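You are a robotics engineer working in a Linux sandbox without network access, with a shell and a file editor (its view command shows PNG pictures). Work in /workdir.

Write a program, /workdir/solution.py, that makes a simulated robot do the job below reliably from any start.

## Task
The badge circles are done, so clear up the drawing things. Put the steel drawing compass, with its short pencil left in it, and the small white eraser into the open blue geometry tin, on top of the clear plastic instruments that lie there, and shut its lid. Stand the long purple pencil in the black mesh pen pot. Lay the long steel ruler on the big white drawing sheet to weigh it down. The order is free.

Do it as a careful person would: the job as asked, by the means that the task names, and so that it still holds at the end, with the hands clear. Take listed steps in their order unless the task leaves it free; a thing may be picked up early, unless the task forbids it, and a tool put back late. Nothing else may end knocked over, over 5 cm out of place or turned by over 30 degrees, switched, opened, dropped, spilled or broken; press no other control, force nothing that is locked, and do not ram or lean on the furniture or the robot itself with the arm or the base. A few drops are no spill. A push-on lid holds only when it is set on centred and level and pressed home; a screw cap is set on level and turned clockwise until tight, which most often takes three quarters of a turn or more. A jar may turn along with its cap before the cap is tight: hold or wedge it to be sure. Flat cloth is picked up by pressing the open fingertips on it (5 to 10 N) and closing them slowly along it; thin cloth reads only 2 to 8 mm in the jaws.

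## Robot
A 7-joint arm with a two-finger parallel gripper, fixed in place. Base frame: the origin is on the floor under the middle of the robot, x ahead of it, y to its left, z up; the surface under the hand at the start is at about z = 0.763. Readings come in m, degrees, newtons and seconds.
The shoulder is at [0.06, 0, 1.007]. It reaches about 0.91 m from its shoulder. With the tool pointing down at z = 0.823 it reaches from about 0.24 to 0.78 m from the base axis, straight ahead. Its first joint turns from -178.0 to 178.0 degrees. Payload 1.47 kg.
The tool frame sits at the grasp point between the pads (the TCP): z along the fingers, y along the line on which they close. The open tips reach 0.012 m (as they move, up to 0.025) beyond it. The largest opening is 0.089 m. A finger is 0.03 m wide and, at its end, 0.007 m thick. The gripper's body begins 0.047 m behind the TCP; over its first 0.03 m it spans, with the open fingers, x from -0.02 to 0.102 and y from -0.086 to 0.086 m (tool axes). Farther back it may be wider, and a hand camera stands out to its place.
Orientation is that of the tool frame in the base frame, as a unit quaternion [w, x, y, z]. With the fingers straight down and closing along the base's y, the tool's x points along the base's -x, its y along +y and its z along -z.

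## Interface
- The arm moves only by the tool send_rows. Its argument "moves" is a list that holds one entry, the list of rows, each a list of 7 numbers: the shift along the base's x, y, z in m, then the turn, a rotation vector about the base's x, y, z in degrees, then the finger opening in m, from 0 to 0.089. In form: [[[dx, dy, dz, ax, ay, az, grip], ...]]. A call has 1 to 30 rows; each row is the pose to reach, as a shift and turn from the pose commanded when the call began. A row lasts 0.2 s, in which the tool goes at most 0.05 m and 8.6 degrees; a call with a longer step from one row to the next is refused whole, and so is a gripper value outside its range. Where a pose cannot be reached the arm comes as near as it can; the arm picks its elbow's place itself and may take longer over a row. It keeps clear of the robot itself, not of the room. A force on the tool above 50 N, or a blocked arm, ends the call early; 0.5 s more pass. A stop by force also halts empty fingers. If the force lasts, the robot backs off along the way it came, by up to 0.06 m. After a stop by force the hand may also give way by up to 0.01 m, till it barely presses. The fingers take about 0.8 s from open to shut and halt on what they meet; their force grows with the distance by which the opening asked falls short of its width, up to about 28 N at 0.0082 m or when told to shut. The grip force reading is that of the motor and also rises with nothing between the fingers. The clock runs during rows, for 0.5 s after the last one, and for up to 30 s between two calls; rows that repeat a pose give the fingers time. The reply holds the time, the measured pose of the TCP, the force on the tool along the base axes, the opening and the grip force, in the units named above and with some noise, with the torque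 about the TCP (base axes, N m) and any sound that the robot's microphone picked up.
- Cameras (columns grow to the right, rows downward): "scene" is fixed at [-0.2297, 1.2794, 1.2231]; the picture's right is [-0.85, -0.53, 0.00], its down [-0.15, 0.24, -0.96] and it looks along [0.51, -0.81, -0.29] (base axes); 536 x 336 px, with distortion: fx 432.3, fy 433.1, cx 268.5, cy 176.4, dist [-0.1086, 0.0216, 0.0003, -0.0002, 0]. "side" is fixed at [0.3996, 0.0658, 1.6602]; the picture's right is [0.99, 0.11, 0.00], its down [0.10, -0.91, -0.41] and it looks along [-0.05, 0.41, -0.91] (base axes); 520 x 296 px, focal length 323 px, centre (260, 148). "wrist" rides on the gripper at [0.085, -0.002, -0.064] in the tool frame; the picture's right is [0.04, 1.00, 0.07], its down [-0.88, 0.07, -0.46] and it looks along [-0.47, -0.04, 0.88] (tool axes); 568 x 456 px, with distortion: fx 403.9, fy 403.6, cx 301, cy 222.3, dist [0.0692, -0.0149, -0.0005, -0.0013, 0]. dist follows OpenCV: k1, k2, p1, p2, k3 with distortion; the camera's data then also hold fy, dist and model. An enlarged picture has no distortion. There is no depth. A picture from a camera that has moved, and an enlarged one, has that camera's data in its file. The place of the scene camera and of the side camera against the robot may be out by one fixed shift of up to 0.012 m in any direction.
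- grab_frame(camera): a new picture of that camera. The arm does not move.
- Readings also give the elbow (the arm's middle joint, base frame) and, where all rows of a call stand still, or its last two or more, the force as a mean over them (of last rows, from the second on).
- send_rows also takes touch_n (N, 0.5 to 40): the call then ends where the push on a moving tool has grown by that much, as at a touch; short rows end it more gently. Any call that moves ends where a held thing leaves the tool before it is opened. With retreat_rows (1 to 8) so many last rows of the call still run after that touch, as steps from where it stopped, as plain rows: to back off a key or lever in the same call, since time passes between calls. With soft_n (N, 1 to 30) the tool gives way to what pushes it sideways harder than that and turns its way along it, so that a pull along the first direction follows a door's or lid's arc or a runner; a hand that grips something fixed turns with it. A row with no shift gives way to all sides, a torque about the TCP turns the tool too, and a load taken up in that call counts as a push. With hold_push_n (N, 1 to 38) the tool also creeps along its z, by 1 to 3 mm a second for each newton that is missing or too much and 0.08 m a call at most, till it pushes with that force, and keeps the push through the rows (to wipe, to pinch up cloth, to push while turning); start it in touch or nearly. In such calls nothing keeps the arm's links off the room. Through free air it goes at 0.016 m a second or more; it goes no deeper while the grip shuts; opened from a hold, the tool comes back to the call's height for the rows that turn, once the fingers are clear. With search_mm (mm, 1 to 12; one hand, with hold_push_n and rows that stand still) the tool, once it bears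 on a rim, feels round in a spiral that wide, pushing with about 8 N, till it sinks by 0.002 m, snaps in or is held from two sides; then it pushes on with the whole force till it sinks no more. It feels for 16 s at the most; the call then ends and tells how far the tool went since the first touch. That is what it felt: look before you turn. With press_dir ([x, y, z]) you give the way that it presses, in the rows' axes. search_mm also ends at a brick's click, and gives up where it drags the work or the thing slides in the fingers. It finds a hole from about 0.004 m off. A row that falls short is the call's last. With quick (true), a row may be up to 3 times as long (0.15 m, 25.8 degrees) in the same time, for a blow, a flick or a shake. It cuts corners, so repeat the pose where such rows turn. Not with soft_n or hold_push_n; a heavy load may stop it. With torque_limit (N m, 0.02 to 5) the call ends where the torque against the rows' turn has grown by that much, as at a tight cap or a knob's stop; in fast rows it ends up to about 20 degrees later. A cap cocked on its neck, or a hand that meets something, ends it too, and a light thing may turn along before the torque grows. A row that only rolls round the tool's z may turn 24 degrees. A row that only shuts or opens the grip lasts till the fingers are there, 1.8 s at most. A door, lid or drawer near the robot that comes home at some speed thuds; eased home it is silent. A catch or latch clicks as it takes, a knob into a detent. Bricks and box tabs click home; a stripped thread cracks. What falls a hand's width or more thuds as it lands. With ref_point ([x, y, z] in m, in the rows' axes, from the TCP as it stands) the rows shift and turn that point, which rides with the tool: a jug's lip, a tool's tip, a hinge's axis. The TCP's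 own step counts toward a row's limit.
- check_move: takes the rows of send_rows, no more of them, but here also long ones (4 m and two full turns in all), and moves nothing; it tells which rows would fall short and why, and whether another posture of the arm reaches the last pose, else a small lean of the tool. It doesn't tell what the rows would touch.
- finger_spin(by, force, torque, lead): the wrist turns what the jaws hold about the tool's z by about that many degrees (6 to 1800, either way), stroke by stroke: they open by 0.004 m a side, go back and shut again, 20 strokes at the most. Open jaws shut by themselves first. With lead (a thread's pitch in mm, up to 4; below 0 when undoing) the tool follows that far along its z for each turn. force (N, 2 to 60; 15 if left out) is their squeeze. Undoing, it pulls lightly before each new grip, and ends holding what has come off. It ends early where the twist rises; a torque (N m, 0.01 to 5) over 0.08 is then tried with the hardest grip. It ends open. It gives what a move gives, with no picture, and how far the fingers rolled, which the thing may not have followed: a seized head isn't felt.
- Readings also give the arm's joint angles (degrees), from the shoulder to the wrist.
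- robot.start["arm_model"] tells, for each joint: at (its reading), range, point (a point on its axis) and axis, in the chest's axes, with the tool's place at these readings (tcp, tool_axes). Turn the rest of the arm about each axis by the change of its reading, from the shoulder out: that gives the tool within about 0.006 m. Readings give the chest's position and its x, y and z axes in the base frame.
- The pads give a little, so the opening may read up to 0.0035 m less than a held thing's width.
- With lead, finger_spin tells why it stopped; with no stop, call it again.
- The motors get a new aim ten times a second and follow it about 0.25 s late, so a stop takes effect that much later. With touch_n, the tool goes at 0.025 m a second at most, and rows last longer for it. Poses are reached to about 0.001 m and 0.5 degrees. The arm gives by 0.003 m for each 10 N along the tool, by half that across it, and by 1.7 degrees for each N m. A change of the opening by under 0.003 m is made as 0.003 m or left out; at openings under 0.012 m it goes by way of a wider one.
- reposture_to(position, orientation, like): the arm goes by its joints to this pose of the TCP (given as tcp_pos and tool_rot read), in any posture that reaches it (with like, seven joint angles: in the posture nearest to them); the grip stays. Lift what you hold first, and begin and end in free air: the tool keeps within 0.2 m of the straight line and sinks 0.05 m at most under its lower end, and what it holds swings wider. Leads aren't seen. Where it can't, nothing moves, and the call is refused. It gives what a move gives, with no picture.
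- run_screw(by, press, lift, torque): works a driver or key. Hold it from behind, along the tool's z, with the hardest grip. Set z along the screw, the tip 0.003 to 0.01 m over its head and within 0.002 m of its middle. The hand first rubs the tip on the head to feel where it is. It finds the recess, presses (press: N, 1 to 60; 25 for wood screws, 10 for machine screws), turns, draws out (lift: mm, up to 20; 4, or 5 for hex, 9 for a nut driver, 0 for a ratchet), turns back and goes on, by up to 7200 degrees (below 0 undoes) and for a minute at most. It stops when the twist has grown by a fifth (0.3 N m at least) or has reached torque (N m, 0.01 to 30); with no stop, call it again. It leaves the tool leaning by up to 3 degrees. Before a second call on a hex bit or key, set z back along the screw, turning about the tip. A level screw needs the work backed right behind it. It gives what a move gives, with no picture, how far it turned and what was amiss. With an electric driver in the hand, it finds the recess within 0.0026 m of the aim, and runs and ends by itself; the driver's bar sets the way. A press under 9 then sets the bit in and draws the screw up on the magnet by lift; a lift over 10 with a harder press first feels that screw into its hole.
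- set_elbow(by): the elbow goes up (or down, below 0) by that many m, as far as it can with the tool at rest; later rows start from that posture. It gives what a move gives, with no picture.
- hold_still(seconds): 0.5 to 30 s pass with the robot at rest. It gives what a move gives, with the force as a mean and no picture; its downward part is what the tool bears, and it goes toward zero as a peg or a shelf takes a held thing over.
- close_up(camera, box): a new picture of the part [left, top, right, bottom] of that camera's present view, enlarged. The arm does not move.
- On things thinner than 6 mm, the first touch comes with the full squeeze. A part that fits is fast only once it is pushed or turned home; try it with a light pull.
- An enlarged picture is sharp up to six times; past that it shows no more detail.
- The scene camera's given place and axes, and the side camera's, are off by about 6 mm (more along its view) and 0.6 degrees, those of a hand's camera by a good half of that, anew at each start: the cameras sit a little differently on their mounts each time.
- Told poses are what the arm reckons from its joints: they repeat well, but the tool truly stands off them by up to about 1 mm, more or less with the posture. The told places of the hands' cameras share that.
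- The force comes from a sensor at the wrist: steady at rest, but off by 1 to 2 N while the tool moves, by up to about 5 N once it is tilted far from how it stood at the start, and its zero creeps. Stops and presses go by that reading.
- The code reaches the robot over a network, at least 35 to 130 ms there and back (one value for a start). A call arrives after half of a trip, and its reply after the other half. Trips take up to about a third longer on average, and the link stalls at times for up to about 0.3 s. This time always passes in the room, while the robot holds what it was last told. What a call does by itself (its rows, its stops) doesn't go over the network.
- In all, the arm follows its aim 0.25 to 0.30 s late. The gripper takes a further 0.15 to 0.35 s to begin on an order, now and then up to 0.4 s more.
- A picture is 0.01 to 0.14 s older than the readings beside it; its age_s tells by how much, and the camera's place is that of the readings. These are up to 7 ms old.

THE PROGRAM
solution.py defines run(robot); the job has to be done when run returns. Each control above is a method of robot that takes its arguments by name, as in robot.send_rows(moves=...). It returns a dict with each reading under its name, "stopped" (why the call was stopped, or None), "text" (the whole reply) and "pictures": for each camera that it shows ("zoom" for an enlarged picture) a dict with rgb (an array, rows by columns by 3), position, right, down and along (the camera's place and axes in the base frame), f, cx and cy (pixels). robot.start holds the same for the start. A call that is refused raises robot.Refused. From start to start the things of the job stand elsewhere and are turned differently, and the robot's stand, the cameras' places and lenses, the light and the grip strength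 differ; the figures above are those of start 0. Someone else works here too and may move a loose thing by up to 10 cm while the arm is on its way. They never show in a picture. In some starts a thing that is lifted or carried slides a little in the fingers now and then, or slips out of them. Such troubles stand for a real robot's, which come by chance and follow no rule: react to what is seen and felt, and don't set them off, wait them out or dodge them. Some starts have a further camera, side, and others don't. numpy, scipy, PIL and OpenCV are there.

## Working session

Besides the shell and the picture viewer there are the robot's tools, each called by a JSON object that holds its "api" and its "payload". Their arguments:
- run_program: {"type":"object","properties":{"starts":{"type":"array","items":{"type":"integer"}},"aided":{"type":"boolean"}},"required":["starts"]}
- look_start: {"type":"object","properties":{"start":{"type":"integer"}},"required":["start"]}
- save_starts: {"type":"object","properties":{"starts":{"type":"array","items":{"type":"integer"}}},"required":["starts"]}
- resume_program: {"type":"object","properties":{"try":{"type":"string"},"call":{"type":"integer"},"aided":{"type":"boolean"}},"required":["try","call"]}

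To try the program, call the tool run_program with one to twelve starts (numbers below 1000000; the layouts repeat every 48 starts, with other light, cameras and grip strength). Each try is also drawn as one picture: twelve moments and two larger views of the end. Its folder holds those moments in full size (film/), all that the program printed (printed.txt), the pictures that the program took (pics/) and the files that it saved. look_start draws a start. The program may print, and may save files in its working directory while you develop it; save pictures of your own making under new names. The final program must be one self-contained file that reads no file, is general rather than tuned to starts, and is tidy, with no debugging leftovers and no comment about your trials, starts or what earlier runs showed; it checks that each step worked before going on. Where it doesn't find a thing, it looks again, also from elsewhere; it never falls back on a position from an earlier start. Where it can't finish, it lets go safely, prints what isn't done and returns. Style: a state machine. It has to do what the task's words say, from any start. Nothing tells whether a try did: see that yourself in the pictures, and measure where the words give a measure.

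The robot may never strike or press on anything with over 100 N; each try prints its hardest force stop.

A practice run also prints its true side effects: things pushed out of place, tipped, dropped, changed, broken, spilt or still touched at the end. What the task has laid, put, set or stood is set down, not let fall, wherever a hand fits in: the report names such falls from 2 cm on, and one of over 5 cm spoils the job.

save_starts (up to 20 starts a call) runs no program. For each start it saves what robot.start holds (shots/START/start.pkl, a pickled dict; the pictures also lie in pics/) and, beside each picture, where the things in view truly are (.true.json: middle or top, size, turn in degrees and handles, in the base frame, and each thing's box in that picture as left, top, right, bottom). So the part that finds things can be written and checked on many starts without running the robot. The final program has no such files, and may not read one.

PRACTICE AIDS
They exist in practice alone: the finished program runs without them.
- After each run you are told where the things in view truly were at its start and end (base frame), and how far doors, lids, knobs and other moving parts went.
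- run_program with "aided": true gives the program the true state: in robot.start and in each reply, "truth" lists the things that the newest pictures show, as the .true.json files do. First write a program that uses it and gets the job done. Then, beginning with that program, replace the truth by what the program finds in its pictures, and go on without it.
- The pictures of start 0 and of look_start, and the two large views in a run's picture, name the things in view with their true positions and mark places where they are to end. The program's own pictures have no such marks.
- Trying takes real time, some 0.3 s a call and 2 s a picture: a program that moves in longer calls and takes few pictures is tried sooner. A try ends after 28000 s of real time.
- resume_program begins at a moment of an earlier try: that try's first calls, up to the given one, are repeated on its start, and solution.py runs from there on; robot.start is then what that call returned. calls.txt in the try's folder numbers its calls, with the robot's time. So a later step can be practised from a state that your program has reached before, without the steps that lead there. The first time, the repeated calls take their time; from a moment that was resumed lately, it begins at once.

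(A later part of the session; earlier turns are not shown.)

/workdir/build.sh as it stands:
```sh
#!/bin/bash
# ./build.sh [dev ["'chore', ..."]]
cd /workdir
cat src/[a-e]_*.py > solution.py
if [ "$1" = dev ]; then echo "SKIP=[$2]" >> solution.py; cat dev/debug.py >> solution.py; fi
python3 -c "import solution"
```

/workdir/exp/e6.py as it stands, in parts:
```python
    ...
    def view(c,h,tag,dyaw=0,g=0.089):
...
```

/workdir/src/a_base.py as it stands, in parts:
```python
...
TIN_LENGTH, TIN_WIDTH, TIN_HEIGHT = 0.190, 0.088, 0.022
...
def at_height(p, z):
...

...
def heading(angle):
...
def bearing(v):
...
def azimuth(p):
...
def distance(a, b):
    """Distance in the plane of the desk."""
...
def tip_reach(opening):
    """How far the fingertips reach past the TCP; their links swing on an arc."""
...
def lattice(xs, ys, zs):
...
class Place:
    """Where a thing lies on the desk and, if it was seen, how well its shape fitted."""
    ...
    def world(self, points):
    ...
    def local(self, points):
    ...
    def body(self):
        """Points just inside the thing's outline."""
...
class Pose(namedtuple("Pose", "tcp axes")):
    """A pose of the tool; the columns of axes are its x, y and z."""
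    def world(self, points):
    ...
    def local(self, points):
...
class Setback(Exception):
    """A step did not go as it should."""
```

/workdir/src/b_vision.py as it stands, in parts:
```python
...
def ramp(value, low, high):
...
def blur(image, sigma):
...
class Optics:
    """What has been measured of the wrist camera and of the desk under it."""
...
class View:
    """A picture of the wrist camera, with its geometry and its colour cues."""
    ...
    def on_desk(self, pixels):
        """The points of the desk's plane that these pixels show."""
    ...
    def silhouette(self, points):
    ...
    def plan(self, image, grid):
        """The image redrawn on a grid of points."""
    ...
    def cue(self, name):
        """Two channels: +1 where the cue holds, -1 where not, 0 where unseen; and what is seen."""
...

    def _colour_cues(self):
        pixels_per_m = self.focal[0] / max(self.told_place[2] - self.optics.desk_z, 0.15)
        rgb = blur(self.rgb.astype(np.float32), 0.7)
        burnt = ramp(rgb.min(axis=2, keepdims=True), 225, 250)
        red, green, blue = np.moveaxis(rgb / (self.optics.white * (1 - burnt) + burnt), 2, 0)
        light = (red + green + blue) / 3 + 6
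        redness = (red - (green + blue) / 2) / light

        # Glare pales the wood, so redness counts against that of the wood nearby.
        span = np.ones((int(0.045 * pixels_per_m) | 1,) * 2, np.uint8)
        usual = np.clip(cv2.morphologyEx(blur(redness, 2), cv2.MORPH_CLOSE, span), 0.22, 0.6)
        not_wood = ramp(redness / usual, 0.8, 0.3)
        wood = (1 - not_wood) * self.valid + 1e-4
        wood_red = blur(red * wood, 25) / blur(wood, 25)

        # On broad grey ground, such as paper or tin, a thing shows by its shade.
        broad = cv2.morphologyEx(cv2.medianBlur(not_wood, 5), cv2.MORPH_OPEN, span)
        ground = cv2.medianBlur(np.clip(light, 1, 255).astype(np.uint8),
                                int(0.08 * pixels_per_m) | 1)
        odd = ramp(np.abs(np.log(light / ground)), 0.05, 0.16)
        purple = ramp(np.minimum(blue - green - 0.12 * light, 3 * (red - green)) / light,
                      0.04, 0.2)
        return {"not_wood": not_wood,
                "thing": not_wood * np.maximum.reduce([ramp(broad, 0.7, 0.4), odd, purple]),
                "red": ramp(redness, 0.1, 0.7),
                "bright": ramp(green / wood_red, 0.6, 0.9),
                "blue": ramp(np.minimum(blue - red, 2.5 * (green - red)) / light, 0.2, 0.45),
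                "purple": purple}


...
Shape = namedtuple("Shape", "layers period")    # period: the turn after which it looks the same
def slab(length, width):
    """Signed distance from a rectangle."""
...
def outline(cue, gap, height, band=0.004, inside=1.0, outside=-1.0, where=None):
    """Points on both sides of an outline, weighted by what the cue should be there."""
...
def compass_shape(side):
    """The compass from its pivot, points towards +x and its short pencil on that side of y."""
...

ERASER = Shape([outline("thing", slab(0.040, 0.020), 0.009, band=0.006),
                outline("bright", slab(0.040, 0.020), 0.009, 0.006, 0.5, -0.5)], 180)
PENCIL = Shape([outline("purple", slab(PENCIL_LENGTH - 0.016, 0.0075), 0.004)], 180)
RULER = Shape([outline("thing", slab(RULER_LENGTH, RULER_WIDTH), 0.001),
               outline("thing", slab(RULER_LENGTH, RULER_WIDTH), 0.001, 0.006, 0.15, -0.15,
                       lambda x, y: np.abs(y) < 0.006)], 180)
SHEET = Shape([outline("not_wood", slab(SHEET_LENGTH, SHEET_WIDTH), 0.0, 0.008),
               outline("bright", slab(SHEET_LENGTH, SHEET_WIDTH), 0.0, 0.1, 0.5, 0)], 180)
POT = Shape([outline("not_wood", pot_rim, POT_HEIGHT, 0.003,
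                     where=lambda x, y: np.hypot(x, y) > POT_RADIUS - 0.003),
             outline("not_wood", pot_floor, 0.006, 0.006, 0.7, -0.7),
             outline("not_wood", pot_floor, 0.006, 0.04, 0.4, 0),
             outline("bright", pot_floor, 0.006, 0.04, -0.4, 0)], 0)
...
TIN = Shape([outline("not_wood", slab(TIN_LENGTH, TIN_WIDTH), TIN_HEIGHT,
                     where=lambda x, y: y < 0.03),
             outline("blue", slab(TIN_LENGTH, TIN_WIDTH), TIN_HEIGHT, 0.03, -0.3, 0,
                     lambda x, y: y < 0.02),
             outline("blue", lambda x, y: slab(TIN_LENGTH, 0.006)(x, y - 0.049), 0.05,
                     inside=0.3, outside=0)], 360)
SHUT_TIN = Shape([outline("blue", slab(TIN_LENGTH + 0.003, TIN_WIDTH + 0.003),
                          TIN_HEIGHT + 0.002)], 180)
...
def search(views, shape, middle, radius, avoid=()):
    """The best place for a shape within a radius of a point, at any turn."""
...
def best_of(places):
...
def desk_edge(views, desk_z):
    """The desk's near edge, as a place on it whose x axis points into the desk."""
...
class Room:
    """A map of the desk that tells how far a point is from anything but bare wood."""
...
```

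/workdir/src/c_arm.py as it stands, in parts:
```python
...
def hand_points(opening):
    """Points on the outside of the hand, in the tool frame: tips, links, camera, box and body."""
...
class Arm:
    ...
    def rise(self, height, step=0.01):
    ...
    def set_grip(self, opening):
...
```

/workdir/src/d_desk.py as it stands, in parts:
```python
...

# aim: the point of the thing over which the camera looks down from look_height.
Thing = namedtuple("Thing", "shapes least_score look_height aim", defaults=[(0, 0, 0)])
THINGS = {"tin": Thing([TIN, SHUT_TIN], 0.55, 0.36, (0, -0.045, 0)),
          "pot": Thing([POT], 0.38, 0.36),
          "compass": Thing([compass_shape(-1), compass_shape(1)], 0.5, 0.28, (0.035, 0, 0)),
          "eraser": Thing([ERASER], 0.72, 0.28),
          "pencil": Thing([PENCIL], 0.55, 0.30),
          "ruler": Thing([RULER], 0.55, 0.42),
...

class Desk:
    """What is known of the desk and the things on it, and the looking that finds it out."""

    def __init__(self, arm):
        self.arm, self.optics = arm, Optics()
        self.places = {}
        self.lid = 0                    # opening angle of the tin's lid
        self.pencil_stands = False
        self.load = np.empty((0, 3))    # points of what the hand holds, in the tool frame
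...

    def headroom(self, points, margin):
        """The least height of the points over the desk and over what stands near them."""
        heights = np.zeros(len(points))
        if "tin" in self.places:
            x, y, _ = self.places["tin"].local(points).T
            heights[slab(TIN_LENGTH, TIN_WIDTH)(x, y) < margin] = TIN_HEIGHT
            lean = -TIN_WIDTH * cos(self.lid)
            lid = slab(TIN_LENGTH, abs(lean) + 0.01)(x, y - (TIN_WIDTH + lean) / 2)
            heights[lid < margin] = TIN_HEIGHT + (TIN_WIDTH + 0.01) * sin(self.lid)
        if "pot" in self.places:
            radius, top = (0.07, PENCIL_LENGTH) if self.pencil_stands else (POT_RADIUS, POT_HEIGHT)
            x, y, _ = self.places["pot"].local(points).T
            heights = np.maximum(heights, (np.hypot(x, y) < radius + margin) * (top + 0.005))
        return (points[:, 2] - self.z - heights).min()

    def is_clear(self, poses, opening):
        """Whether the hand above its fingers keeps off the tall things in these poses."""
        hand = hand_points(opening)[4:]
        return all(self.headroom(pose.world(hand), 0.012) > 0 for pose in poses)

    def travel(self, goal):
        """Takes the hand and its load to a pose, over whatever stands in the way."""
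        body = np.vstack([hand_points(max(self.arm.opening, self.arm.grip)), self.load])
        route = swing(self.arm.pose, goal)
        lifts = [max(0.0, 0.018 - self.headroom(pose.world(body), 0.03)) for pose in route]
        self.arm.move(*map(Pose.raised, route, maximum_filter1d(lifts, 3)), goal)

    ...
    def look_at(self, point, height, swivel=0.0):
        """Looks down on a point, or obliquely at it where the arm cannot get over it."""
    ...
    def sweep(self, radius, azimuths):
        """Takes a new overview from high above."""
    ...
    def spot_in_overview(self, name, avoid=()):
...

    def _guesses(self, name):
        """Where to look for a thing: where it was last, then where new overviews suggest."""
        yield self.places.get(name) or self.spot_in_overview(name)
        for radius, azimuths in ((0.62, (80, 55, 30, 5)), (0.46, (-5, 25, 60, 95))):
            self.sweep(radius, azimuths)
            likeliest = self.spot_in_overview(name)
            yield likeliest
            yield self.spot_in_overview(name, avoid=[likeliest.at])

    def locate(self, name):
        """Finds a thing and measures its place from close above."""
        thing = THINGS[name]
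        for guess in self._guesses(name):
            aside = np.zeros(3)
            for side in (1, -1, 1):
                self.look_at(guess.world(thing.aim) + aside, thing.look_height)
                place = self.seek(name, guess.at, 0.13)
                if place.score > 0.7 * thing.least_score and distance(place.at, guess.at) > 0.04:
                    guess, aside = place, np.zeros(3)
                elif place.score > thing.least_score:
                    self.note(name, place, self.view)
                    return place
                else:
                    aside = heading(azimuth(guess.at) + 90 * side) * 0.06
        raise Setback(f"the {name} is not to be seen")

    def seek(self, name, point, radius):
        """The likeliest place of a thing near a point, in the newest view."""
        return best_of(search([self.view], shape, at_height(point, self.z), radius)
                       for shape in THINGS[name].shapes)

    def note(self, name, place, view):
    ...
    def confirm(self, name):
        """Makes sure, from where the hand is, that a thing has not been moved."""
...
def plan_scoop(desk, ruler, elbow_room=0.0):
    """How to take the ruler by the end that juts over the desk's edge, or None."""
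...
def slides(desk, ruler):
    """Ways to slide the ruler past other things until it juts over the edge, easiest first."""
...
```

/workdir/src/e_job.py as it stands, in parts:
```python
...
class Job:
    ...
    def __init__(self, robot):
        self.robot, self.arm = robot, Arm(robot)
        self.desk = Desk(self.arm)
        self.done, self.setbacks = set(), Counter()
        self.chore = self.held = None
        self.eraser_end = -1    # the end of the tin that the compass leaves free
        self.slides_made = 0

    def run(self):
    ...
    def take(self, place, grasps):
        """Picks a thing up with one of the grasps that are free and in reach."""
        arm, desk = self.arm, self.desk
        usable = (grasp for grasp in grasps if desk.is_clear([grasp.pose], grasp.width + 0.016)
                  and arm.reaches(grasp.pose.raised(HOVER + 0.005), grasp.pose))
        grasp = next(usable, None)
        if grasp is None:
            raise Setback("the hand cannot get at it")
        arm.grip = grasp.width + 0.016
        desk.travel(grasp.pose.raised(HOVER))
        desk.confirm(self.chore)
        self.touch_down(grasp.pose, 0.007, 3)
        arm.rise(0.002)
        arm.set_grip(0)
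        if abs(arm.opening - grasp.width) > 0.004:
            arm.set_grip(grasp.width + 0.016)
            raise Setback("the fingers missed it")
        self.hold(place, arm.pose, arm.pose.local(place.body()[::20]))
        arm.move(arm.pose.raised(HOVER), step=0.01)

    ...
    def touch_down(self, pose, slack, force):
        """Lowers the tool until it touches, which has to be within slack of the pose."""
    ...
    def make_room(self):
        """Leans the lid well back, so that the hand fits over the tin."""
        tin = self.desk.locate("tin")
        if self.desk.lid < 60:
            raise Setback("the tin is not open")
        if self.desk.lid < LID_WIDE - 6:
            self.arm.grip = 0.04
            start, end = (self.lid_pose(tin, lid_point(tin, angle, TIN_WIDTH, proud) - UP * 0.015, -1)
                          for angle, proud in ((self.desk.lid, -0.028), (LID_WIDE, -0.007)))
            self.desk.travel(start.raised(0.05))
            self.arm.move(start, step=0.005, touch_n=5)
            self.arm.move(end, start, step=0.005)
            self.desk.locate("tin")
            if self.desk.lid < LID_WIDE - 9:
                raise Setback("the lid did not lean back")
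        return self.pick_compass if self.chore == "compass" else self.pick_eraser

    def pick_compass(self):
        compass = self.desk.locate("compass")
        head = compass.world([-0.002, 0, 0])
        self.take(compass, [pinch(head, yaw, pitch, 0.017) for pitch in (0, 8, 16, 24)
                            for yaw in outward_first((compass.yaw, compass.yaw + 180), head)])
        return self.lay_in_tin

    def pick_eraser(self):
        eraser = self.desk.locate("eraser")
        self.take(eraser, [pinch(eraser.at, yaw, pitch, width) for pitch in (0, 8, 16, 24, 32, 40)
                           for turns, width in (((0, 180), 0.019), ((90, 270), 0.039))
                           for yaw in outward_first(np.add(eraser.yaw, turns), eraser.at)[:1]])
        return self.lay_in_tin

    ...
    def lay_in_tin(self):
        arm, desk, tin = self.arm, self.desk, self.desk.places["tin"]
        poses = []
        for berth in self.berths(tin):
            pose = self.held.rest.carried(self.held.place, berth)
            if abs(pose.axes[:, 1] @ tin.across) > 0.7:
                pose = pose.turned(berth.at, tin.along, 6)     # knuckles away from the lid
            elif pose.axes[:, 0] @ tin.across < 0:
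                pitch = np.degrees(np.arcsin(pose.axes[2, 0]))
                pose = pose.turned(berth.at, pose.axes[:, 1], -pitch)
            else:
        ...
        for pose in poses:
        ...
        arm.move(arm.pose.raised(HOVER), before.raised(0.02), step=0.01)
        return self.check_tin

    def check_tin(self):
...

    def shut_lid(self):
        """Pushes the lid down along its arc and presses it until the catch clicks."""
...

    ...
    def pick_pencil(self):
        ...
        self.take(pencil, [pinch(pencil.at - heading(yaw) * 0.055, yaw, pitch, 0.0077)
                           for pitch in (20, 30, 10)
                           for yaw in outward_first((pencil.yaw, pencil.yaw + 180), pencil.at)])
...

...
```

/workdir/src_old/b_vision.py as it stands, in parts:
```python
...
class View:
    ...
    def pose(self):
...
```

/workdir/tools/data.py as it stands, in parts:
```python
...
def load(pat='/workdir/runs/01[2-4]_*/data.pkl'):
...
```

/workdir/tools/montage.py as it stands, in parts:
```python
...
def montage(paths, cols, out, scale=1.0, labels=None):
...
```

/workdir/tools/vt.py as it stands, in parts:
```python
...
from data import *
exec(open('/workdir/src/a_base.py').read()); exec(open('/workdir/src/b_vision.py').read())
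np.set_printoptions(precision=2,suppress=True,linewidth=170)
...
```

```bash
cd /workdir && grep -v '   \. ' runs/014_start0/log.txt | cut -c1-190 | head -60; grep -A32 -m1 'STATE pick_pencil' runs/014_start0/log.txt | cut -c1-200; grep -B2 -A2 '50 N\|above' runs/014_start0/log.txt | cut -c1-220 | head; tail -1 runs/014_start0/log.txt; grep unreach runs/014_start0/log.txt | head -5
```

```text
[0 0s] STATE choose None
[0 0s] STATE survey survey
[14 20s]  overview tin at [0.4913 0.2504] yaw 129 err 2.2mm 0d score 0.69 seen 1.00
[14 20s]  lid 89 88.0
[14 20s]  overview pot at [0.1234 0.4407] yaw 2 err 4.3mm -0d score 0.46 seen 1.00
[23 51s]  survey z 0.7634 0.763 [ 2.6579 -3.5804  1.839 ] [ 0.1985 -0.0415 -0.015 ] [1.0111 1.0063 0.9826] edge 0.36000000000000015 44.84472855805428
[23 51s] STATE tick_off survey
[23 51s] STATE choose survey
[23 51s] STATE make_room compass
[27 62s]  seek make_room tin at [0.4939 0.249 ] yaw 129 err 0.9mm 0d score 0.88 seen 1.00
[27 62s]  lid 88 88.0
[34 77s]  seek make_room tin at [0.4938 0.2494] yaw 129 err 0.9mm 0d score 0.93 seen 1.00
[34 77s]  lid 110 110.0
[34 77s] STATE pick_compass compass
[34 77s]  overview compass at [0.4961 0.4889] yaw 6 err 1.3mm -0d score 0.61 seen 1.00
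[37 86s]  seek pick_compass compass at [0.4959 0.4881] yaw 7 err 1.1mm 1d score 0.78 seen 1.00
[41 93s]  confirm compass at [0.495  0.4881] yaw 7 err 2.0mm 0d score 0.68 seen 1.00 known off 1
[46 101s] STATE lay_in_tin compass
[51 109s]  confirm tin at [0.4939 0.2484] yaw 129 err 1.1mm 0d score 0.31 seen 0.32 known off 1
[56 120s] STATE check_tin compass
[60 127s]  seek check_tin tin at [0.4938 0.2493] yaw 129 err 0.9mm 0d score 0.93 seen 1.00
[60 127s]  lid 110 110.0
[63 131s]  seek check_tin compass at [0.4665 0.3016] yaw 308 err 2.6mm -2d score 0.31 seen 1.00
[63 131s] STATE tick_off compass
[63 131s] STATE choose compass
[63 131s] STATE make_room eraser
[67 135s]  seek make_room tin at [0.4939 0.2494] yaw 129 err 1.0mm 0d score 0.93 seen 1.00
[67 135s]  lid 110 110.0
[67 135s] STATE pick_eraser eraser
[67 135s]  overview eraser at [0.6072 0.2987] yaw 153 err 0.3mm -0d score 0.80 seen 1.00
[70 140s]  seek pick_eraser eraser at [0.6078 0.2987] yaw 153 err 0.9mm -0d score 0.95 seen 1.00
[74 145s]  confirm eraser at [0.6084 0.2982] yaw 153 err 1.7mm 0d score 0.79 seen 1.00 known off 1
[79 153s] STATE lay_in_tin eraser
[84 160s]  confirm tin at [0.4942 0.2488] yaw 129 err 1.2mm 0d score 0.40 seen 0.44 known off 1
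[89 171s] STATE check_tin eraser
[93 176s]  seek check_tin tin at [0.4937 0.2493] yaw 129 err 0.8mm 0d score 0.93 seen 1.00
[93 176s]  lid 110 110.0
[96 180s]  seek check_tin eraser at [0.5724 0.2106] yaw 128 err 38.2mm 89d score 0.50 seen 1.00
[96 180s] PRINT eraser: it does not lie in the tin
[96 180s] STATE recover eraser
[97 181s] STATE choose eraser
[97 181s] STATE make_room eraser
[101 184s]  seek make_room tin at [0.4937 0.249 ] yaw 129 err 0.7mm 0d score 0.93 seen 1.00
[101 184s]  lid 110 110.0
[101 184s] STATE pick_eraser eraser
[104 188s]  seek pick_eraser eraser at [0.5692 0.2125] yaw 127 err 35.5mm 88d score 0.52 seen 1.00
[107 191s]  seek pick_eraser eraser at [0.5705 0.2102] yaw 129 err 36.3mm 90d score 0.52 seen 1.00
[110 194s]  seek pick_eraser eraser at [0.5688 0.2148] yaw 127 err 35.8mm 88d score 0.55 seen 1.00
[124 218s]  overview eraser at [0.8813 0.0743] yaw 159 err 369.4mm -60d score 0.56 seen 1.00
[127 223s]  seek pick_eraser eraser at [ 0.9651 -0.0167] yaw 39 err 482.9mm 0d score 0.79 seen 1.00
[130 226s]  seek pick_eraser eraser at [ 0.9652 -0.0187] yaw 39 err 484.0mm 0d score 0.78 seen 1.00
[131 226s]    unreachable would fall short: row 1, 2, 3 (row 1: the arm is stretched; short by 0.01 m and 3.0 degrees; no clear posture reaches the last pose from here)
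[132 226s]    unreachable would fall short: row 1, 2, 3 (row 1: the arm is stretched; short by 0.01 m and 3.0 degrees; no clear posture reaches the last pose from here)
[133 226s]    unreachable would fall short: row 1, 2, 3 (row 1: the arm is stretched; short by 0.018 m and 6.0 degrees; no clear posture reaches the last pose from here)
[134 226s]    unreachable would fall short: row 1, 2, 3 (row 1: the arm is stretched; short by 0.004 m and 1.0 degrees; no clear posture reaches the last pose from here)
[135 226s]    unreachable would fall short: row 1, 2, 3 (row 1: the arm is stretched; short by 0.009 m and 3.0 degrees; no clear posture reaches the last pose from here)
[136 226s]    unreachable would fall short: row 2, 3 (row 2: the arm is stretched; short by 0.085 m and 27.0 degrees; no clear posture reaches the last pose from here)
[137 226s]    unreachable would fall short: row 2, 3 (row 2: the arm is stretched; short by 0.074 m and 20.0 degrees; no clear posture reaches the last pose from here)
[138 226s]    unreachable would fall short: row 2, 3 (row 2: the arm is stretched; short by 0.078 m and 24.0 degrees; no clear posture reaches the last pose from here)
[139 226s]    unreachable would fall short: row 2, 3 (row 2: the arm is stretched; short by 0.064 m and 16.0 degrees; no clear posture reaches the last pose from here)
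[348 482s] STATE pick_pencil pencil
[348 482s]  overview pencil at [0.3163 0.4145] yaw 167 err 7.4mm 0d score 0.82 seen 1.00
[349 485s]    . send_rows 10  [0.2759, 0.351, 0.9659] w 0.0888 f [-0.2, -0.2, -0.2] q [47, -29, 12, 154, 13, 26, -9]  
[350 486s]    . send_rows 2  [0.2761, 0.3509, 0.9663] w 0.0888 f [-0.1, 0.0, -0.1] q [47, -29, 12, 154, 13, 26, -9]  
[351 486s]  seek pick_pencil pencil at [0.3162 0.4147] yaw 167 err 7.3mm 0d score 0.94 seen 1.00
[353 492s]    . send_rows 16  [0.2611, 0.428, 0.8287] w 0.0231 f [-0.1, 0.1, -0.2] q [29, 17, 44, 127, -45, 48, 117]  
[354 493s]    . send_rows 2  [0.2611, 0.4276, 0.8286] w 0.0231 f [0.0, 0.1, -0.1] q [29, 17, 44, 127, -44, 49, 117]  
[355 493s]  confirm pencil at [0.3078 0.4168] yaw 167 err 1.5mm 0d score 0.87 seen 0.92 known off 7
[356 495s]    . send_rows 8 5 [0.2607, 0.4274, 0.7989] w 0.0231 f [-0.2, 0.2, -0.3] q [31, 21, 41, 127, -50, 46, 122]  
[357 497s]    . send_rows 15 3 [0.2609, 0.4271, 0.7924] w 0.0231 f [-0.1, 0.2, -0.1] q [32, 22, 41, 127, -51, 46, 122] stopped in row 9: the force on the tool changed by as much as was aske 
[358 498s]    . send_rows 1  [0.2606, 0.4271, 0.7942] w 0.0231 f [-0.1, 0.0, -0.2] q [32, 22, 41, 127, -51, 46, 122]  
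[359 500s]    . send_rows 1  [0.2609, 0.429, 0.7987] w 0.0 f [-0.3, -0.8, 7.7] q [32, 22, 41, 127, -50, 46, 122]  
[360 501s]    . send_rows 1  [0.2607, 0.4291, 0.7979] w 0.0241 f [0.0, 0.0, -0.2] q [32, 22, 41, 127, -50, 46, 122]  
[360 501s] PRINT pencil: the fingers missed it
[360 501s] STATE recover pencil
[361 503s]    . send_rows 6  [0.2608, 0.4264, 0.844] w 0.0241 f [-0.2, 0.1, -0.3] q [29, 14, 45, 127, -42, 49, 114]  
[361 503s] STATE choose pencil
[361 503s] STATE pick_pencil pencil
[362 508s]    . send_rows 15  [0.2763, 0.3514, 0.9666] w 0.0888 f [-0.2, -0.1, -0.3] q [46, -29, 14, 154, 13, 27, -9]  
[363 509s]    . send_rows 2  [0.276, 0.3516, 0.9676] w 0.0888 f [-0.3, 0.0, -0.4] q [45, -29, 14, 154, 13, 27, -9]  
[364 509s]  seek pick_pencil pencil at [0.3153 0.4109] yaw 167 err 7.4mm 0d score 0.93 seen 1.00
[366 514s]    . send_rows 15  [0.2599, 0.4234, 0.8276] w 0.0238 f [0.0, -0.2, -0.2] q [26, 17, 47, 128, -45, 48, 118]  
[367 515s]    . send_rows 2  [0.2598, 0.4233, 0.8278] w 0.0238 f [-0.1, -0.1, -0.2] q [26, 17, 47, 128, -45, 48, 117]  
[368 515s]  confirm pencil at [0.3061 0.4128] yaw 167 err 2.0mm 0d score 0.86 seen 0.92 known off 7
[369 517s]    . send_rows 8 5 [0.2601, 0.4232, 0.7992] w 0.0238 f [0.0, -0.1, -0.2] q [29, 21, 44, 128, -51, 47, 123]  
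[370 519s]    . send_rows 15 3 [0.2601, 0.4234, 0.7924] w 0.0238 f [-0.2, -0.3, 0.4] q [28, 23, 45, 128, -54, 47, 124] stopped in row 10: the force on the tool changed by as much as was ask 
[371 520s]    . send_rows 1  [0.2599, 0.4236, 0.7946] w 0.0238 f [0.0, -0.1, -0.1] q [28, 23, 45, 128, -53, 47, 124]  
[372 522s]    . send_rows 1  [0.2593, 0.4256, 0.7983] w 0.0059 f [-0.7, 1.4, 4.2] q [27, 22, 46, 127, -52, 47, 124] stopped in row 1: the force on the tool passed its limit at 50 N (the  
[373 523s]    . send_rows 4  [0.2596, 0.423, 0.8318] w 0.0 f [-0.3, -0.1, -0.3] q [25, 17, 49, 128, -46, 49, 118]  
[373 523s] STATE stand_pencil pencil
[374 530s]    . send_rows 30  [0.1126, 0.3667, 1.0277] w 0.0 f [-0.3, 0.1, -0.1] q [65, -44, 15, 153, 17, 43, -13]  
[375 531s]    . send_rows 2  [0.1127, 0.3668, 1.0268] w 0.0 f [-0.1, -0.1, -0.3] q [65, -44, 15, 153, 17, 43, -13]  
[376 531s]  seek stand_pencil pot at [0.1271 0.4437] yaw 1 err 0.7mm -0d score 0.67 seen 1.00
[370 519s]    . send_rows 15 3 [0.2601, 0.4234, 0.7924] w 0.0238 f [-0.2, -0.3, 0.4] q [28, 23, 45, 128, -54, 47, 124] stopped in row 10: the force on the tool changed by as much as was ask 
[371 520s]    . send_rows 1  [0.2599, 0.4236, 0.7946] w 0.0238 f [0.0, -0.1, -0.1] q [28, 23, 45, 128, -53, 47, 124]  
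[372 522s]    . send_rows 1  [0.2593, 0.4256, 0.7983] w 0.0059 f [-0.7, 1.4, 4.2] q [27, 22, 46, 127, -52, 47, 124] stopped in row 1: the force on the tool passed its limit at 50 N (the  
[373 523s]    . send_rows 4  [0.2596, 0.423, 0.8318] w 0.0 f [-0.3, -0.1, -0.3] q [25, 17, 49, 128, -46, 49, 118]  
[373 523s] STATE stand_pencil pencil
[457 670s] END {'survey', 'compass'} {'eraser': 6, 'ruler': 6, 'pencil': 6} real 591 cpu 50
[131 226s]    unreachable would fall short: row 1, 2, 3 (row 1: the arm is stretched; short by 0.01 m and 3.0 degrees; no clear posture reaches the last pose from here)
[132 226s]    unreachable would fall short: row 1, 2, 3 (row 1: the arm is stretched; short by 0.01 m and 3.0 degrees; no clear posture reaches the last pose from here)
[133 226s]    unreachable would fall short: row 1, 2, 3 (row 1: the arm is stretched; short by 0.018 m and 6.0 degrees; no clear posture reaches the last pose from here)
[134 226s]    unreachable would fall short: row 1, 2, 3 (row 1: the arm is stretched; short by 0.004 m and 1.0 degrees; no clear posture reaches the last pose from here)
[135 226s]    unreachable would fall short: row 1, 2, 3 (row 1: the arm is stretched; short by 0.009 m and 3.0 degrees; no clear posture reaches the last pose from here)
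```

```bash
cd /workdir && cat > tools/rv.py <<'E'
"""views of a dev run"""
import pickle,glob,sys,os
sys.path.insert(0,'/workdir/tools')
from montage import montage
for f in sorted(glob.glob('/workdir/src/[a-e]_*.py')): exec(open(f).read())
np.set_printoptions(precision=3,suppress=True,linewidth=190)
def load_run(d):
    R=pickle.load(open(glob.glob(f'/workdir/runs/{d}')[0]+'/data.pkl','rb')); O=Optics(); vars(O).update(R['optics'])
    for v in R['views']:
        v['P']['rgb']=cv2.imdecode(v['P']['rgb'],1); v['O']=O; v['run']=d
    return R['views']
def mk(v): return View(v['P'],v['O'],Pose(v['p'],v['R']),v['w'])
def runs(pat): return [os.path.basename(os.path.dirname(f)) for f in sorted(glob.glob(f'/workdir/runs/{pat}/data.pkl'))]
def tr(v,k):
    T=v['truth']; z=v['O'].desk_z
    if k=='compass': c,y=T['compass head']['centre'],T['drawing compass']['yaw']+71.5
    elif k=='sheet': c=np.array(T['drawing sheet']['own_corners']); c,y=c.mean(0),bearing(c[1]-c[0])
    else:
        t=T[{'tin':'geometry tin inside_top','eraser':'eraser','pencil':'long pencil','ruler':'steel ruler','pot':'pen pot_top'}[k]]; c,y=t.get('centre',t.get('top')),t['yaw']
    return Place(at_height(c,z),y,THINGS[k].shapes[0])
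def bgr(v): return np.ascontiguousarray(v['P']['rgb'][...,::-1])
def cueim(V,c): return cv2.cvtColor((V.cue(c)[...,0]*127+128).astype(np.uint8),cv2.COLOR_GRAY2BGR)
if __name__=='__main__':
    V=load_run(sys.argv[1])
    if len(sys.argv)==2: print([(v['n'],v['tag'],v['sub']) for v in V])
    else:
        ims=[];lab=[]
        for a in sys.argv[2:]:
            n,*c=a.split(':'); v=min(V,key=lambda v:abs(v['n']-int(n))); ims.append(cueim(mk(v),c[0]) if c else bgr(v)); lab.append(f"{v['n']} {v['tag']} {v['sub']}")
        montage(ims,min(3,len(ims)),'/workdir/tmp/m.png',0.85 if len(ims)>2 else 1,lab)
E
python3 tools/rv.py 014_start0 | cut -c1-1200
```

```text
[(4, 'survey', None), (7, 'survey', None), (11, 'survey', None), (14, 'survey', None), (17, 'survey', None), (20, 'survey', None), (27, 'make_room', 'locate tin'), (34, 'make_room', 'locate tin'), (37, 'pick_compass', 'locate compass'), (41, 'pick_compass', 'confirm compass'), (51, 'lay_in_tin', 'confirm tin'), (60, 'check_tin', 'locate tin'), (63, 'check_tin', 'locate tin'), (67, 'make_room', 'locate tin'), (70, 'pick_eraser', 'locate eraser'), (74, 'pick_eraser', 'confirm eraser'), (84, 'lay_in_tin', 'confirm tin'), (93, 'check_tin', 'locate tin'), (96, 'check_tin', 'locate tin'), (101, 'make_room', 'locate tin'), (104, 'pick_eraser', 'locate eraser'), (107, 'pick_eraser', 'locate eraser'), (110, 'pick_eraser', 'locate eraser'), (114, 'pick_eraser', 'locate eraser'), (117, 'pick_eraser', 'locate eraser'), (120, 'pick_eraser', 'locate eraser'), (124, 'pick_eraser', 'locate eraser'), (127, 'pick_eraser', 'locate eraser'), (130, 'pick_eraser', 'locate eraser'), (146, 'make_room', 'locate tin'), (149, 'pick_eraser', 'locate eraser'), (165, 'make_room', 'locate tin'), (168, 'pick_eraser', 'locate eraser'), (184, 'make_room',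 'locate tin'), (187, 'pick_eraser', 'locate eraser'), (203, 
```

```bash
cd /workdir && python3 tools/rv.py 014_start0 41 51 84 96 96:thing 96:bright 130 355 368
```

```text
(no output)
```

View /workdir/tmp/m.png

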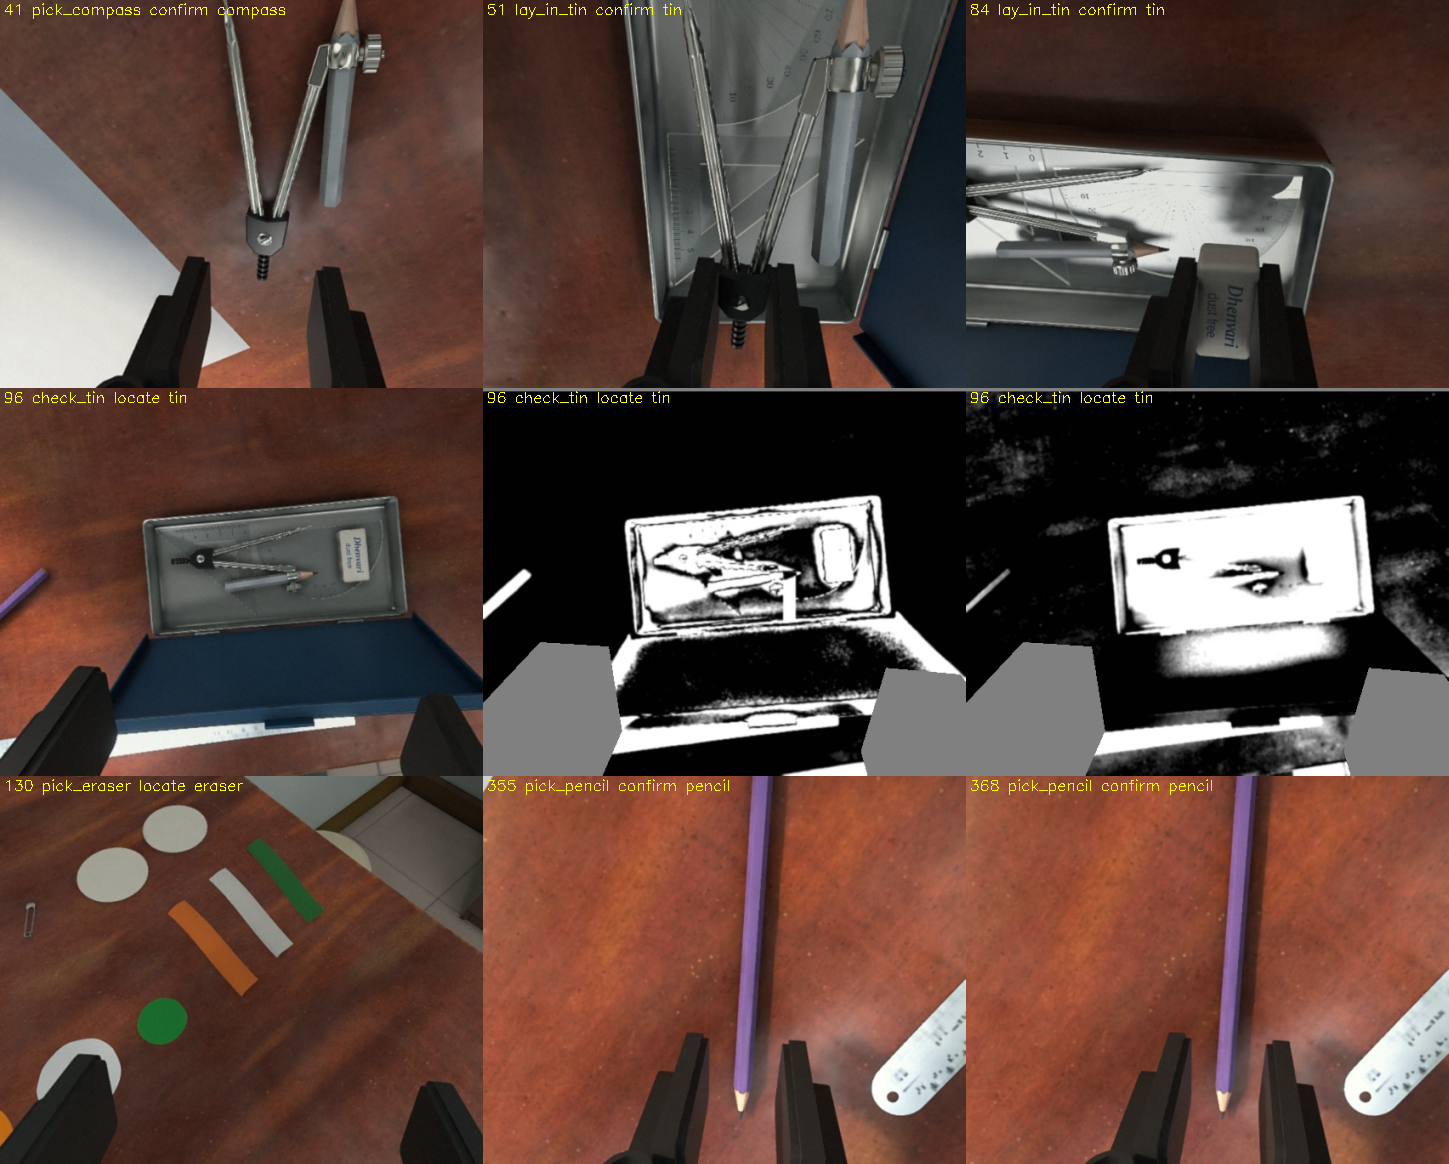

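```bash
cd /workdir && for r in runs/012_*; do grep -m2 'touch \|shut' $r/printed.txt | cut -c1-170; done; grep -n 'w 0.0 \|0.0059' runs/014_start0/log.txt | sed -n '1,40p' | cut -c1-150 | grep ' 1  \[' ; grep -A3 '\[44 \|\[77 ' runs/014_start0/log.txt | cut -c1-150
```

```text
touch -0.00012261766953280961
shut t 33.5 p [0.3509 0.3374 0.7831] err [ 0.     -0.0002 -0.0002] f [ 0.5  0.1 -0.1] w 0.0081 q [ 35.2  10.8   9.1 145.  -55.2   8.2  68.5] stop 
touch -0.0006226176695327545
shut t 38.6 p [0.405  0.2943 0.7803] err [-0.0011  0.0004  0.0002] f [0.2 0.4 0.2] w 0.0079 q [  71.3   15.9  -33.1  137.4   58.9   28.6 -103.8] stop 
touch 7.738233046716836e-05
shut t 40.9 p [0.3265 0.3885 0.7917] err [-0.0002  0.     -0.0012] f [-0.1 -0.1  0.5] w 0.0081 q [ 56.3  14.   -4.  134.7  42.5  26.9 -96. ] stop 
touch -0.0002226176695327986
shut t 38.7 p [0.3763 0.3363 0.7963] err [0.0002 0.0002 0.    ] f [-0.1  0.2  0. ] w 0.0081 q [  55.4   12.7  -12.8  135.3   44.1   30.5 -102.1] stop 
touch 0.0006773823304672133
shut t 42.1 p [0.2904 0.3803 0.7954] err [-0.0001  0.     -0.0001] f [-0.3  0.7 -0.1] w 0.0081 q [ 69.3   8.4  -9.7 143.9  48.4  16.5 -79.7] stop 
touch 0.00037738233046724634
shut t 42.3 p [0.4104 0.3082 0.7868] err [ 0.     -0.0001  0.    ] f [-0.5 -0.8 -0.6] w 0.008 q [ 23.6  13.3  15.6 139.7 -53.   15.4  77.4] stop 
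412:[359 500s]    . send_rows 1  [0.2609, 0.429, 0.7987] w 0.0 f [-0.3, -0.8, 7.7] q [32, 22, 41, 127, -50, 46, 122]  
428:[372 522s]    . send_rows 1  [0.2593, 0.4256, 0.7983] w 0.0059 f [-0.7, 1.4, 4.2] q [27, 22, 46, 127, -52, 47, 124] stopped in row 1: the force on
438:[380 540s]    . send_rows 1  [0.1192, 0.4488, 1.0353] w 0.0 f [-0.5, 0.3, 0.0] q [55, -7, 4, 126, 57, 76, 64]  
471:[415 598s]    . send_rows 1  [0.2607, 0.428, 0.7982] w 0.0 f [0.0, 1.8, 5.9] q [22, 26, 52, 126, -56, 51, 127]  
487:[428 620s]    . send_rows 1  [0.2618, 0.4297, 0.7982] w 0.0 f [-0.2, -0.6, 7.0] q [22, 26, 52, 126, -56, 51, 125]  
503:[441 643s]    . send_rows 1  [0.2605, 0.4259, 0.7984] w 0.0 f [-0.8, -1.0, 7.4] q [20, 26, 54, 127, -57, 51, 125]  
519:[454 665s]    . send_rows 1  [0.2621, 0.4368, 0.7986] w 0.0 f [-0.4, -0.5, 7.8] q [24, 27, 51, 124, -57, 51, 125]  
[44 99s]    . send_rows 1  [0.4936, 0.4878, 0.7905] w 0.0337 f [0.0, -0.1, -0.2] q [31, 50, 25, 76, -23, 58, 53]  
[45 100s]    . send_rows 1  [0.4936, 0.4878, 0.7905] w 0.0172 f [0.0, 0.0, -0.1] q [31, 50, 25, 76, -23, 58, 53]  
[46 101s]    . send_rows 4  [0.4941, 0.4876, 0.8266] w 0.0172 f [-0.1, -0.1, -0.4] q [31, 47, 26, 75, -21, 62, 52]  
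[46 101s] STATE lay_in_tin compass
--
[77 150s]    . send_rows 1  [0.6083, 0.2992, 0.7905] w 0.0353 f [0.0, 0.0, -0.2] q [11, 44, 24, 87, -20, 53, 68]  
[78 152s]    . send_rows 1  [0.6083, 0.2992, 0.7906] w 0.0185 f [0.2, 0.0, -0.3] q [11, 44, 24, 87, -20, 53, 68]  
[79 153s]    . send_rows 4  [0.6077, 0.2988, 0.8259] w 0.0185 f [-0.5, -0.2, -0.5] q [10, 41, 24, 86, -19, 57, 67]  
[79 153s] STATE lay_in_tin eraser
```

```bash
cd /workdir && cat > tools/ed.py <<'E'
def edit(path,*pairs):
    s=open('/workdir/'+path).read()
    for p in pairs:
        if len(p)==2:
            assert s.count(p[0])==1,(s.count(p[0]),p[0]); s=s.replace(*p)
        else:
            assert s.count(p[0])==1,(s.count(p[0]),p[0]); a=s.index(p[0]); b=s.index(p[1],a+1) if p[1] else len(s); s=s[:a]+p[2]+s[b:]
    open('/workdir/'+path,'w').write(s)
E
python3 - <<'E'
import sys; sys.path.insert(0,'tools')
from ed import edit
edit('src/b_vision.py',
("    def _colour_cues(self):",'''    def mark_changes(self, tin, earlier, tin_then):
        """Within the shiny tin, only what is new since an earlier view counts as a thing."""
        pixels = np.indices(self.valid.shape)[::-1].reshape(2, -1).T
        then = tin_then.world(tin.local(self.on_desk(pixels))).reshape(self.rgb.shape)
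        new, old = (np.log(blur(rgb.astype(np.float32), 1.0) + 15)
                    for rgb in (self.rgb, earlier.plan(earlier.rgb, then)))
        within = self.silhouette(tin.world(lattice((-1, 1), (-1, 1), (0, 1))
                                           * [TIN_LENGTH / 2, TIN_WIDTH / 2, TIN_HEIGHT]))
        change = (new - old)[within]
        change = ramp(np.abs(change - np.median(change, axis=0)).max(axis=1), 0.05, 0.15)
        for name in ("thing", "bright"):
            self.cue(name)[within, 0] = (2 * change - 1) * self.valid[within]

    def _colour_cues(self):'''),
("ERASER = Shape(","PENCIL = Shape",'''ERASER = Shape([outline("thing", slab(0.040, 0.020), 0.009, band=0.006),
                outline("thing", slab(0.040, 0.020), 0.009, 0.006, 0.5, -0.5,
                        lambda x, y: np.abs(y) < 0.004),
                outline("bright", slab(0.040, 0.020), 0.009, 0.006, 0.6, -0.6)], 180)
'''))
edit('src/d_desk.py',
('''# aim: the point''','class Desk','''# A fit has to score near_score close to where the thing was last, and far_score elsewhere.
# The camera looks down from look_height on the thing's point aim.
Thing = namedtuple("Thing", "shapes near_score far_score look_height aim", defaults=[(0, 0, 0)])
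THINGS = {"tin": Thing([TIN, SHUT_TIN], 0.5, 0.55, 0.36, (0, -0.045, 0)),
          "pot": Thing([POT], 0.34, 0.38, 0.36),
          "compass": Thing([compass_shape(-1), compass_shape(1)], 0.45, 0.55, 0.28, (0.035, 0, 0)),
          "eraser": Thing([ERASER], 0.65, 0.8, 0.28),
          "pencil": Thing([PENCIL], 0.5, 0.6, 0.30),
          "ruler": Thing([RULER], 0.5, 0.6, 0.42),
          "sheet": Thing([SHEET], 0.6, 0.6, 0.44)}


'''),
("    def headroom(","        heights = np.zeros(len(points))",'''    def heights(self, points, margin):
        """How high things stand within a margin around each of the points."""
'''),
("        return (points[:, 2] - self.z - heights).min()","        return heights"),
("        hand = hand_points(opening)[4:]","    def travel",'''        points = np.vstack([pose.world(hand_points(opening)[4:]) for pose in poses])
        heights = self.heights(points, 0.012)
        return np.all((heights == 0) | (points[:, 2] > self.z + heights))

'''),
("        lifts = [max(0.0, 0.018 - self.headroom(pose.world(body), 0.03)) for pose in route]\n",
'''        lifts = [np.max(self.z + self.heights(points, 0.03) + 0.018 - points[:, 2], initial=0.0)
                 for points in (pose.world(body) for pose in route)]
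'''),
("    def _guesses(","    def seek(",'''    def _guesses(self, name):
        """Where to look for a thing, and the score it needs there."""
        thing = THINGS[name]
        if name in self.places:
            yield self.places[name], thing.near_score
        else:
            yield self.spot_in_overview(name), thing.far_score
        for radius, azimuths in ((0.62, (80, 55, 30, 5)), (0.46, (-5, 25, 60, 95))):
            self.sweep(radius, azimuths)
            likeliest = self.spot_in_overview(name)
            yield likeliest, thing.far_score
            yield self.spot_in_overview(name, avoid=[likeliest.at]), thing.far_score

    def locate(self, name):
        """Finds a thing and measures its place from close above."""
        thing = THINGS[name]
        for guess, needed in self._guesses(name):
            aside = np.zeros(3)
            for side in (1, -1, 1):
                self.look_at(guess.world(thing.aim) + aside, thing.look_height)
                place = self.seek(name, guess.at, 0.13)
                if place.score > 0.7 * needed and distance(place.at, guess.at) > 0.04:
                    guess, aside = place, np.zeros(3)
                elif place.score > needed:
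                    self.note(name, place, self.view)
                    return place
                else:
                    aside = heading(azimuth(guess.at) + 90 * side) * 0.06
        raise Setback(f"the {name} is not to be seen")

'''))
edit('src/e_job.py',
('''        self.slides_made = 0
''','''        self.tin_before = {}    # for a chore: a view of the tin without its thing, and the tin's place
        self.scoop, self.slides_made = None, 0
'''),
('''        desk.confirm(self.chore)
        self.touch_down(grasp.pose, 0.007, 3)
        arm.rise(0.002)
        arm.set_grip(0)
        if abs(arm.opening - grasp.width) > 0.004:''','''        if not desk.heights(place.body(), 0).any():
            desk.confirm(self.chore)
        self.touch_down(grasp.pose, 0.007, 3)
        if grasp.width > 0.01:
            arm.rise(tip_reach(grasp.width) - tip_reach(arm.opening) + 0.001)
        arm.set_grip(0)
        if arm.stopped or abs(arm.opening - grasp.width) > 0.004:'''),
('''        return self.pick_compass if self.chore == "compass" else self.pick_eraser
''','''        return self.look_in_tin

    def look_in_tin(self):
        """Sees whether the thing lies well in the tin, or else where it has to be picked up."""
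        desk, tin = self.desk, self.desk.places["tin"]
        pick = self.pick_compass if self.chore == "compass" else self.pick_eraser
        desk.view.mark_changes(tin, *self.tin_before.setdefault(self.chore, (desk.view, tin)))
        place = desk.seek(self.chore, tin.at, 0.1)
        x, y, _ = tin.local(place.body()).T
        outside = slab(TIN_LENGTH, TIN_WIDTH)(x, y) > 0
        if place.score < 0.35 or outside.mean() > 0.8:
            desk.locate(self.chore)
            return pick
        desk.places[self.chore] = place
        if outside.any():
            return pick
        if self.chore == "compass":
            self.eraser_end = -np.sign(x.min() + x.max())
        elif np.sum(slab(0.036, 0.016)(*place.local(desk.places["compass"].body()).T[:2]) < 0) > 20:
            return pick
        return self.tick_off
'''),
('compass = self.desk.locate("compass")','compass = self.desk.places["compass"]'),
('eraser = self.desk.locate("eraser")','eraser = self.desk.places["eraser"]'),
("        return self.check_tin\n","    def shut_lid","        return self.make_room\n\n"),
("for pitch in (20, 30, 10)","for pitch in (14, 24)"),
)
E
cat > tools/pl.py <<'E'
from rv import *
import time
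class FakeArm:
    def reaches(s,*p): return True
def desk_of(V):
    k=[i for i,v in enumerate(V) if v['tag']=='slide_ruler'][:4]; d=Desk(FakeArm()); d.optics=V[0]['O']
    d.overview=[mk(V[i]) for i in k]; d.edge=desk_edge([mk(v) for v in V[:4]],d.z); v=V[k[-1]]
    for n in ('tin','pot','ruler'): d.places[n]=tr(v,n)
    d.lid=v['truth']['geometry tin lid']['now']; return d
if __name__=='__main__':
  ims=[]
  for r in sys.argv[1:]:
    d=desk_of(load_run(r)); ruler=d.places['ruler']; t0=time.time(); room=Room(d.overview,d.edge,ruler)
    im=cv2.cvtColor(np.clip(room.gaps/0.05*150+60*(room.gaps>0),0,210).astype(np.uint8),cv2.COLOR_GRAY2BGR)
    px=lambda p: tuple(int(x) for x in ((p-room.grid[0,0])[:2]/room.STEP))
    cv2.line(im,px(d.edge.world([0,-.7,0])),px(d.edge.world([0,.7,0])),(0,0,0))
    for i,(eff,way) in enumerate(islice(slides(d,ruler),80)):
        if plan_scoop(d,way[-1],0.06): break
    print(r,i,eff,d.edge.local(way[-1].at),way[-1].yaw-d.edge.yaw,time.time()-t0)
    for p,c in [(p,(255,150,0)) for p in way]+[(way[0],(0,160,0)),(way[-1],(0,0,255))]: cv2.line(im,px(p.world([-.159,0,0])),px(p.world([.159,0,0])),c,2)
    ims.append(im[::-1].copy())
  montage(ims,min(3,len(ims)),'/workdir/tmp/m.png')
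E
./build.sh dev && python3 tools/pl.py 014_start0 && python3 - <<'E'
import sys; sys.path.insert(0,'tools')
from rv import *
V={v['n']:v for v in load_run('014_start0')}; ims=[cv2.imread('tmp/m.png')]
for a,b,k in ((34,60,'compass'),(67,93,'eraser'),(60,67,'eraser')):
    A,B=mk(V[a]),mk(V[b]); t=tr(V[b],'tin'); B.mark_changes(t,A,t); p=best_of(search([B],s,t.at,0.1) for s in THINGS[k].shapes); print(k,p.score,distance(p.at,tr(V[b],k).at)); ims.append(cueim(B,'thing'))
montage(ims[:3],3,'tmp/m.png',0.9)
E
```

```text
014_start0 4 36.82842712474619 [ 0.032 -0.24   0.   ] 135.0 0.46830010414123535
compass 0.4075398642466301 0.006549463896714263
eraser 0.5389773796738273 0.009189699594140892
eraser 0.248429293313627 0.2089697240574979
```

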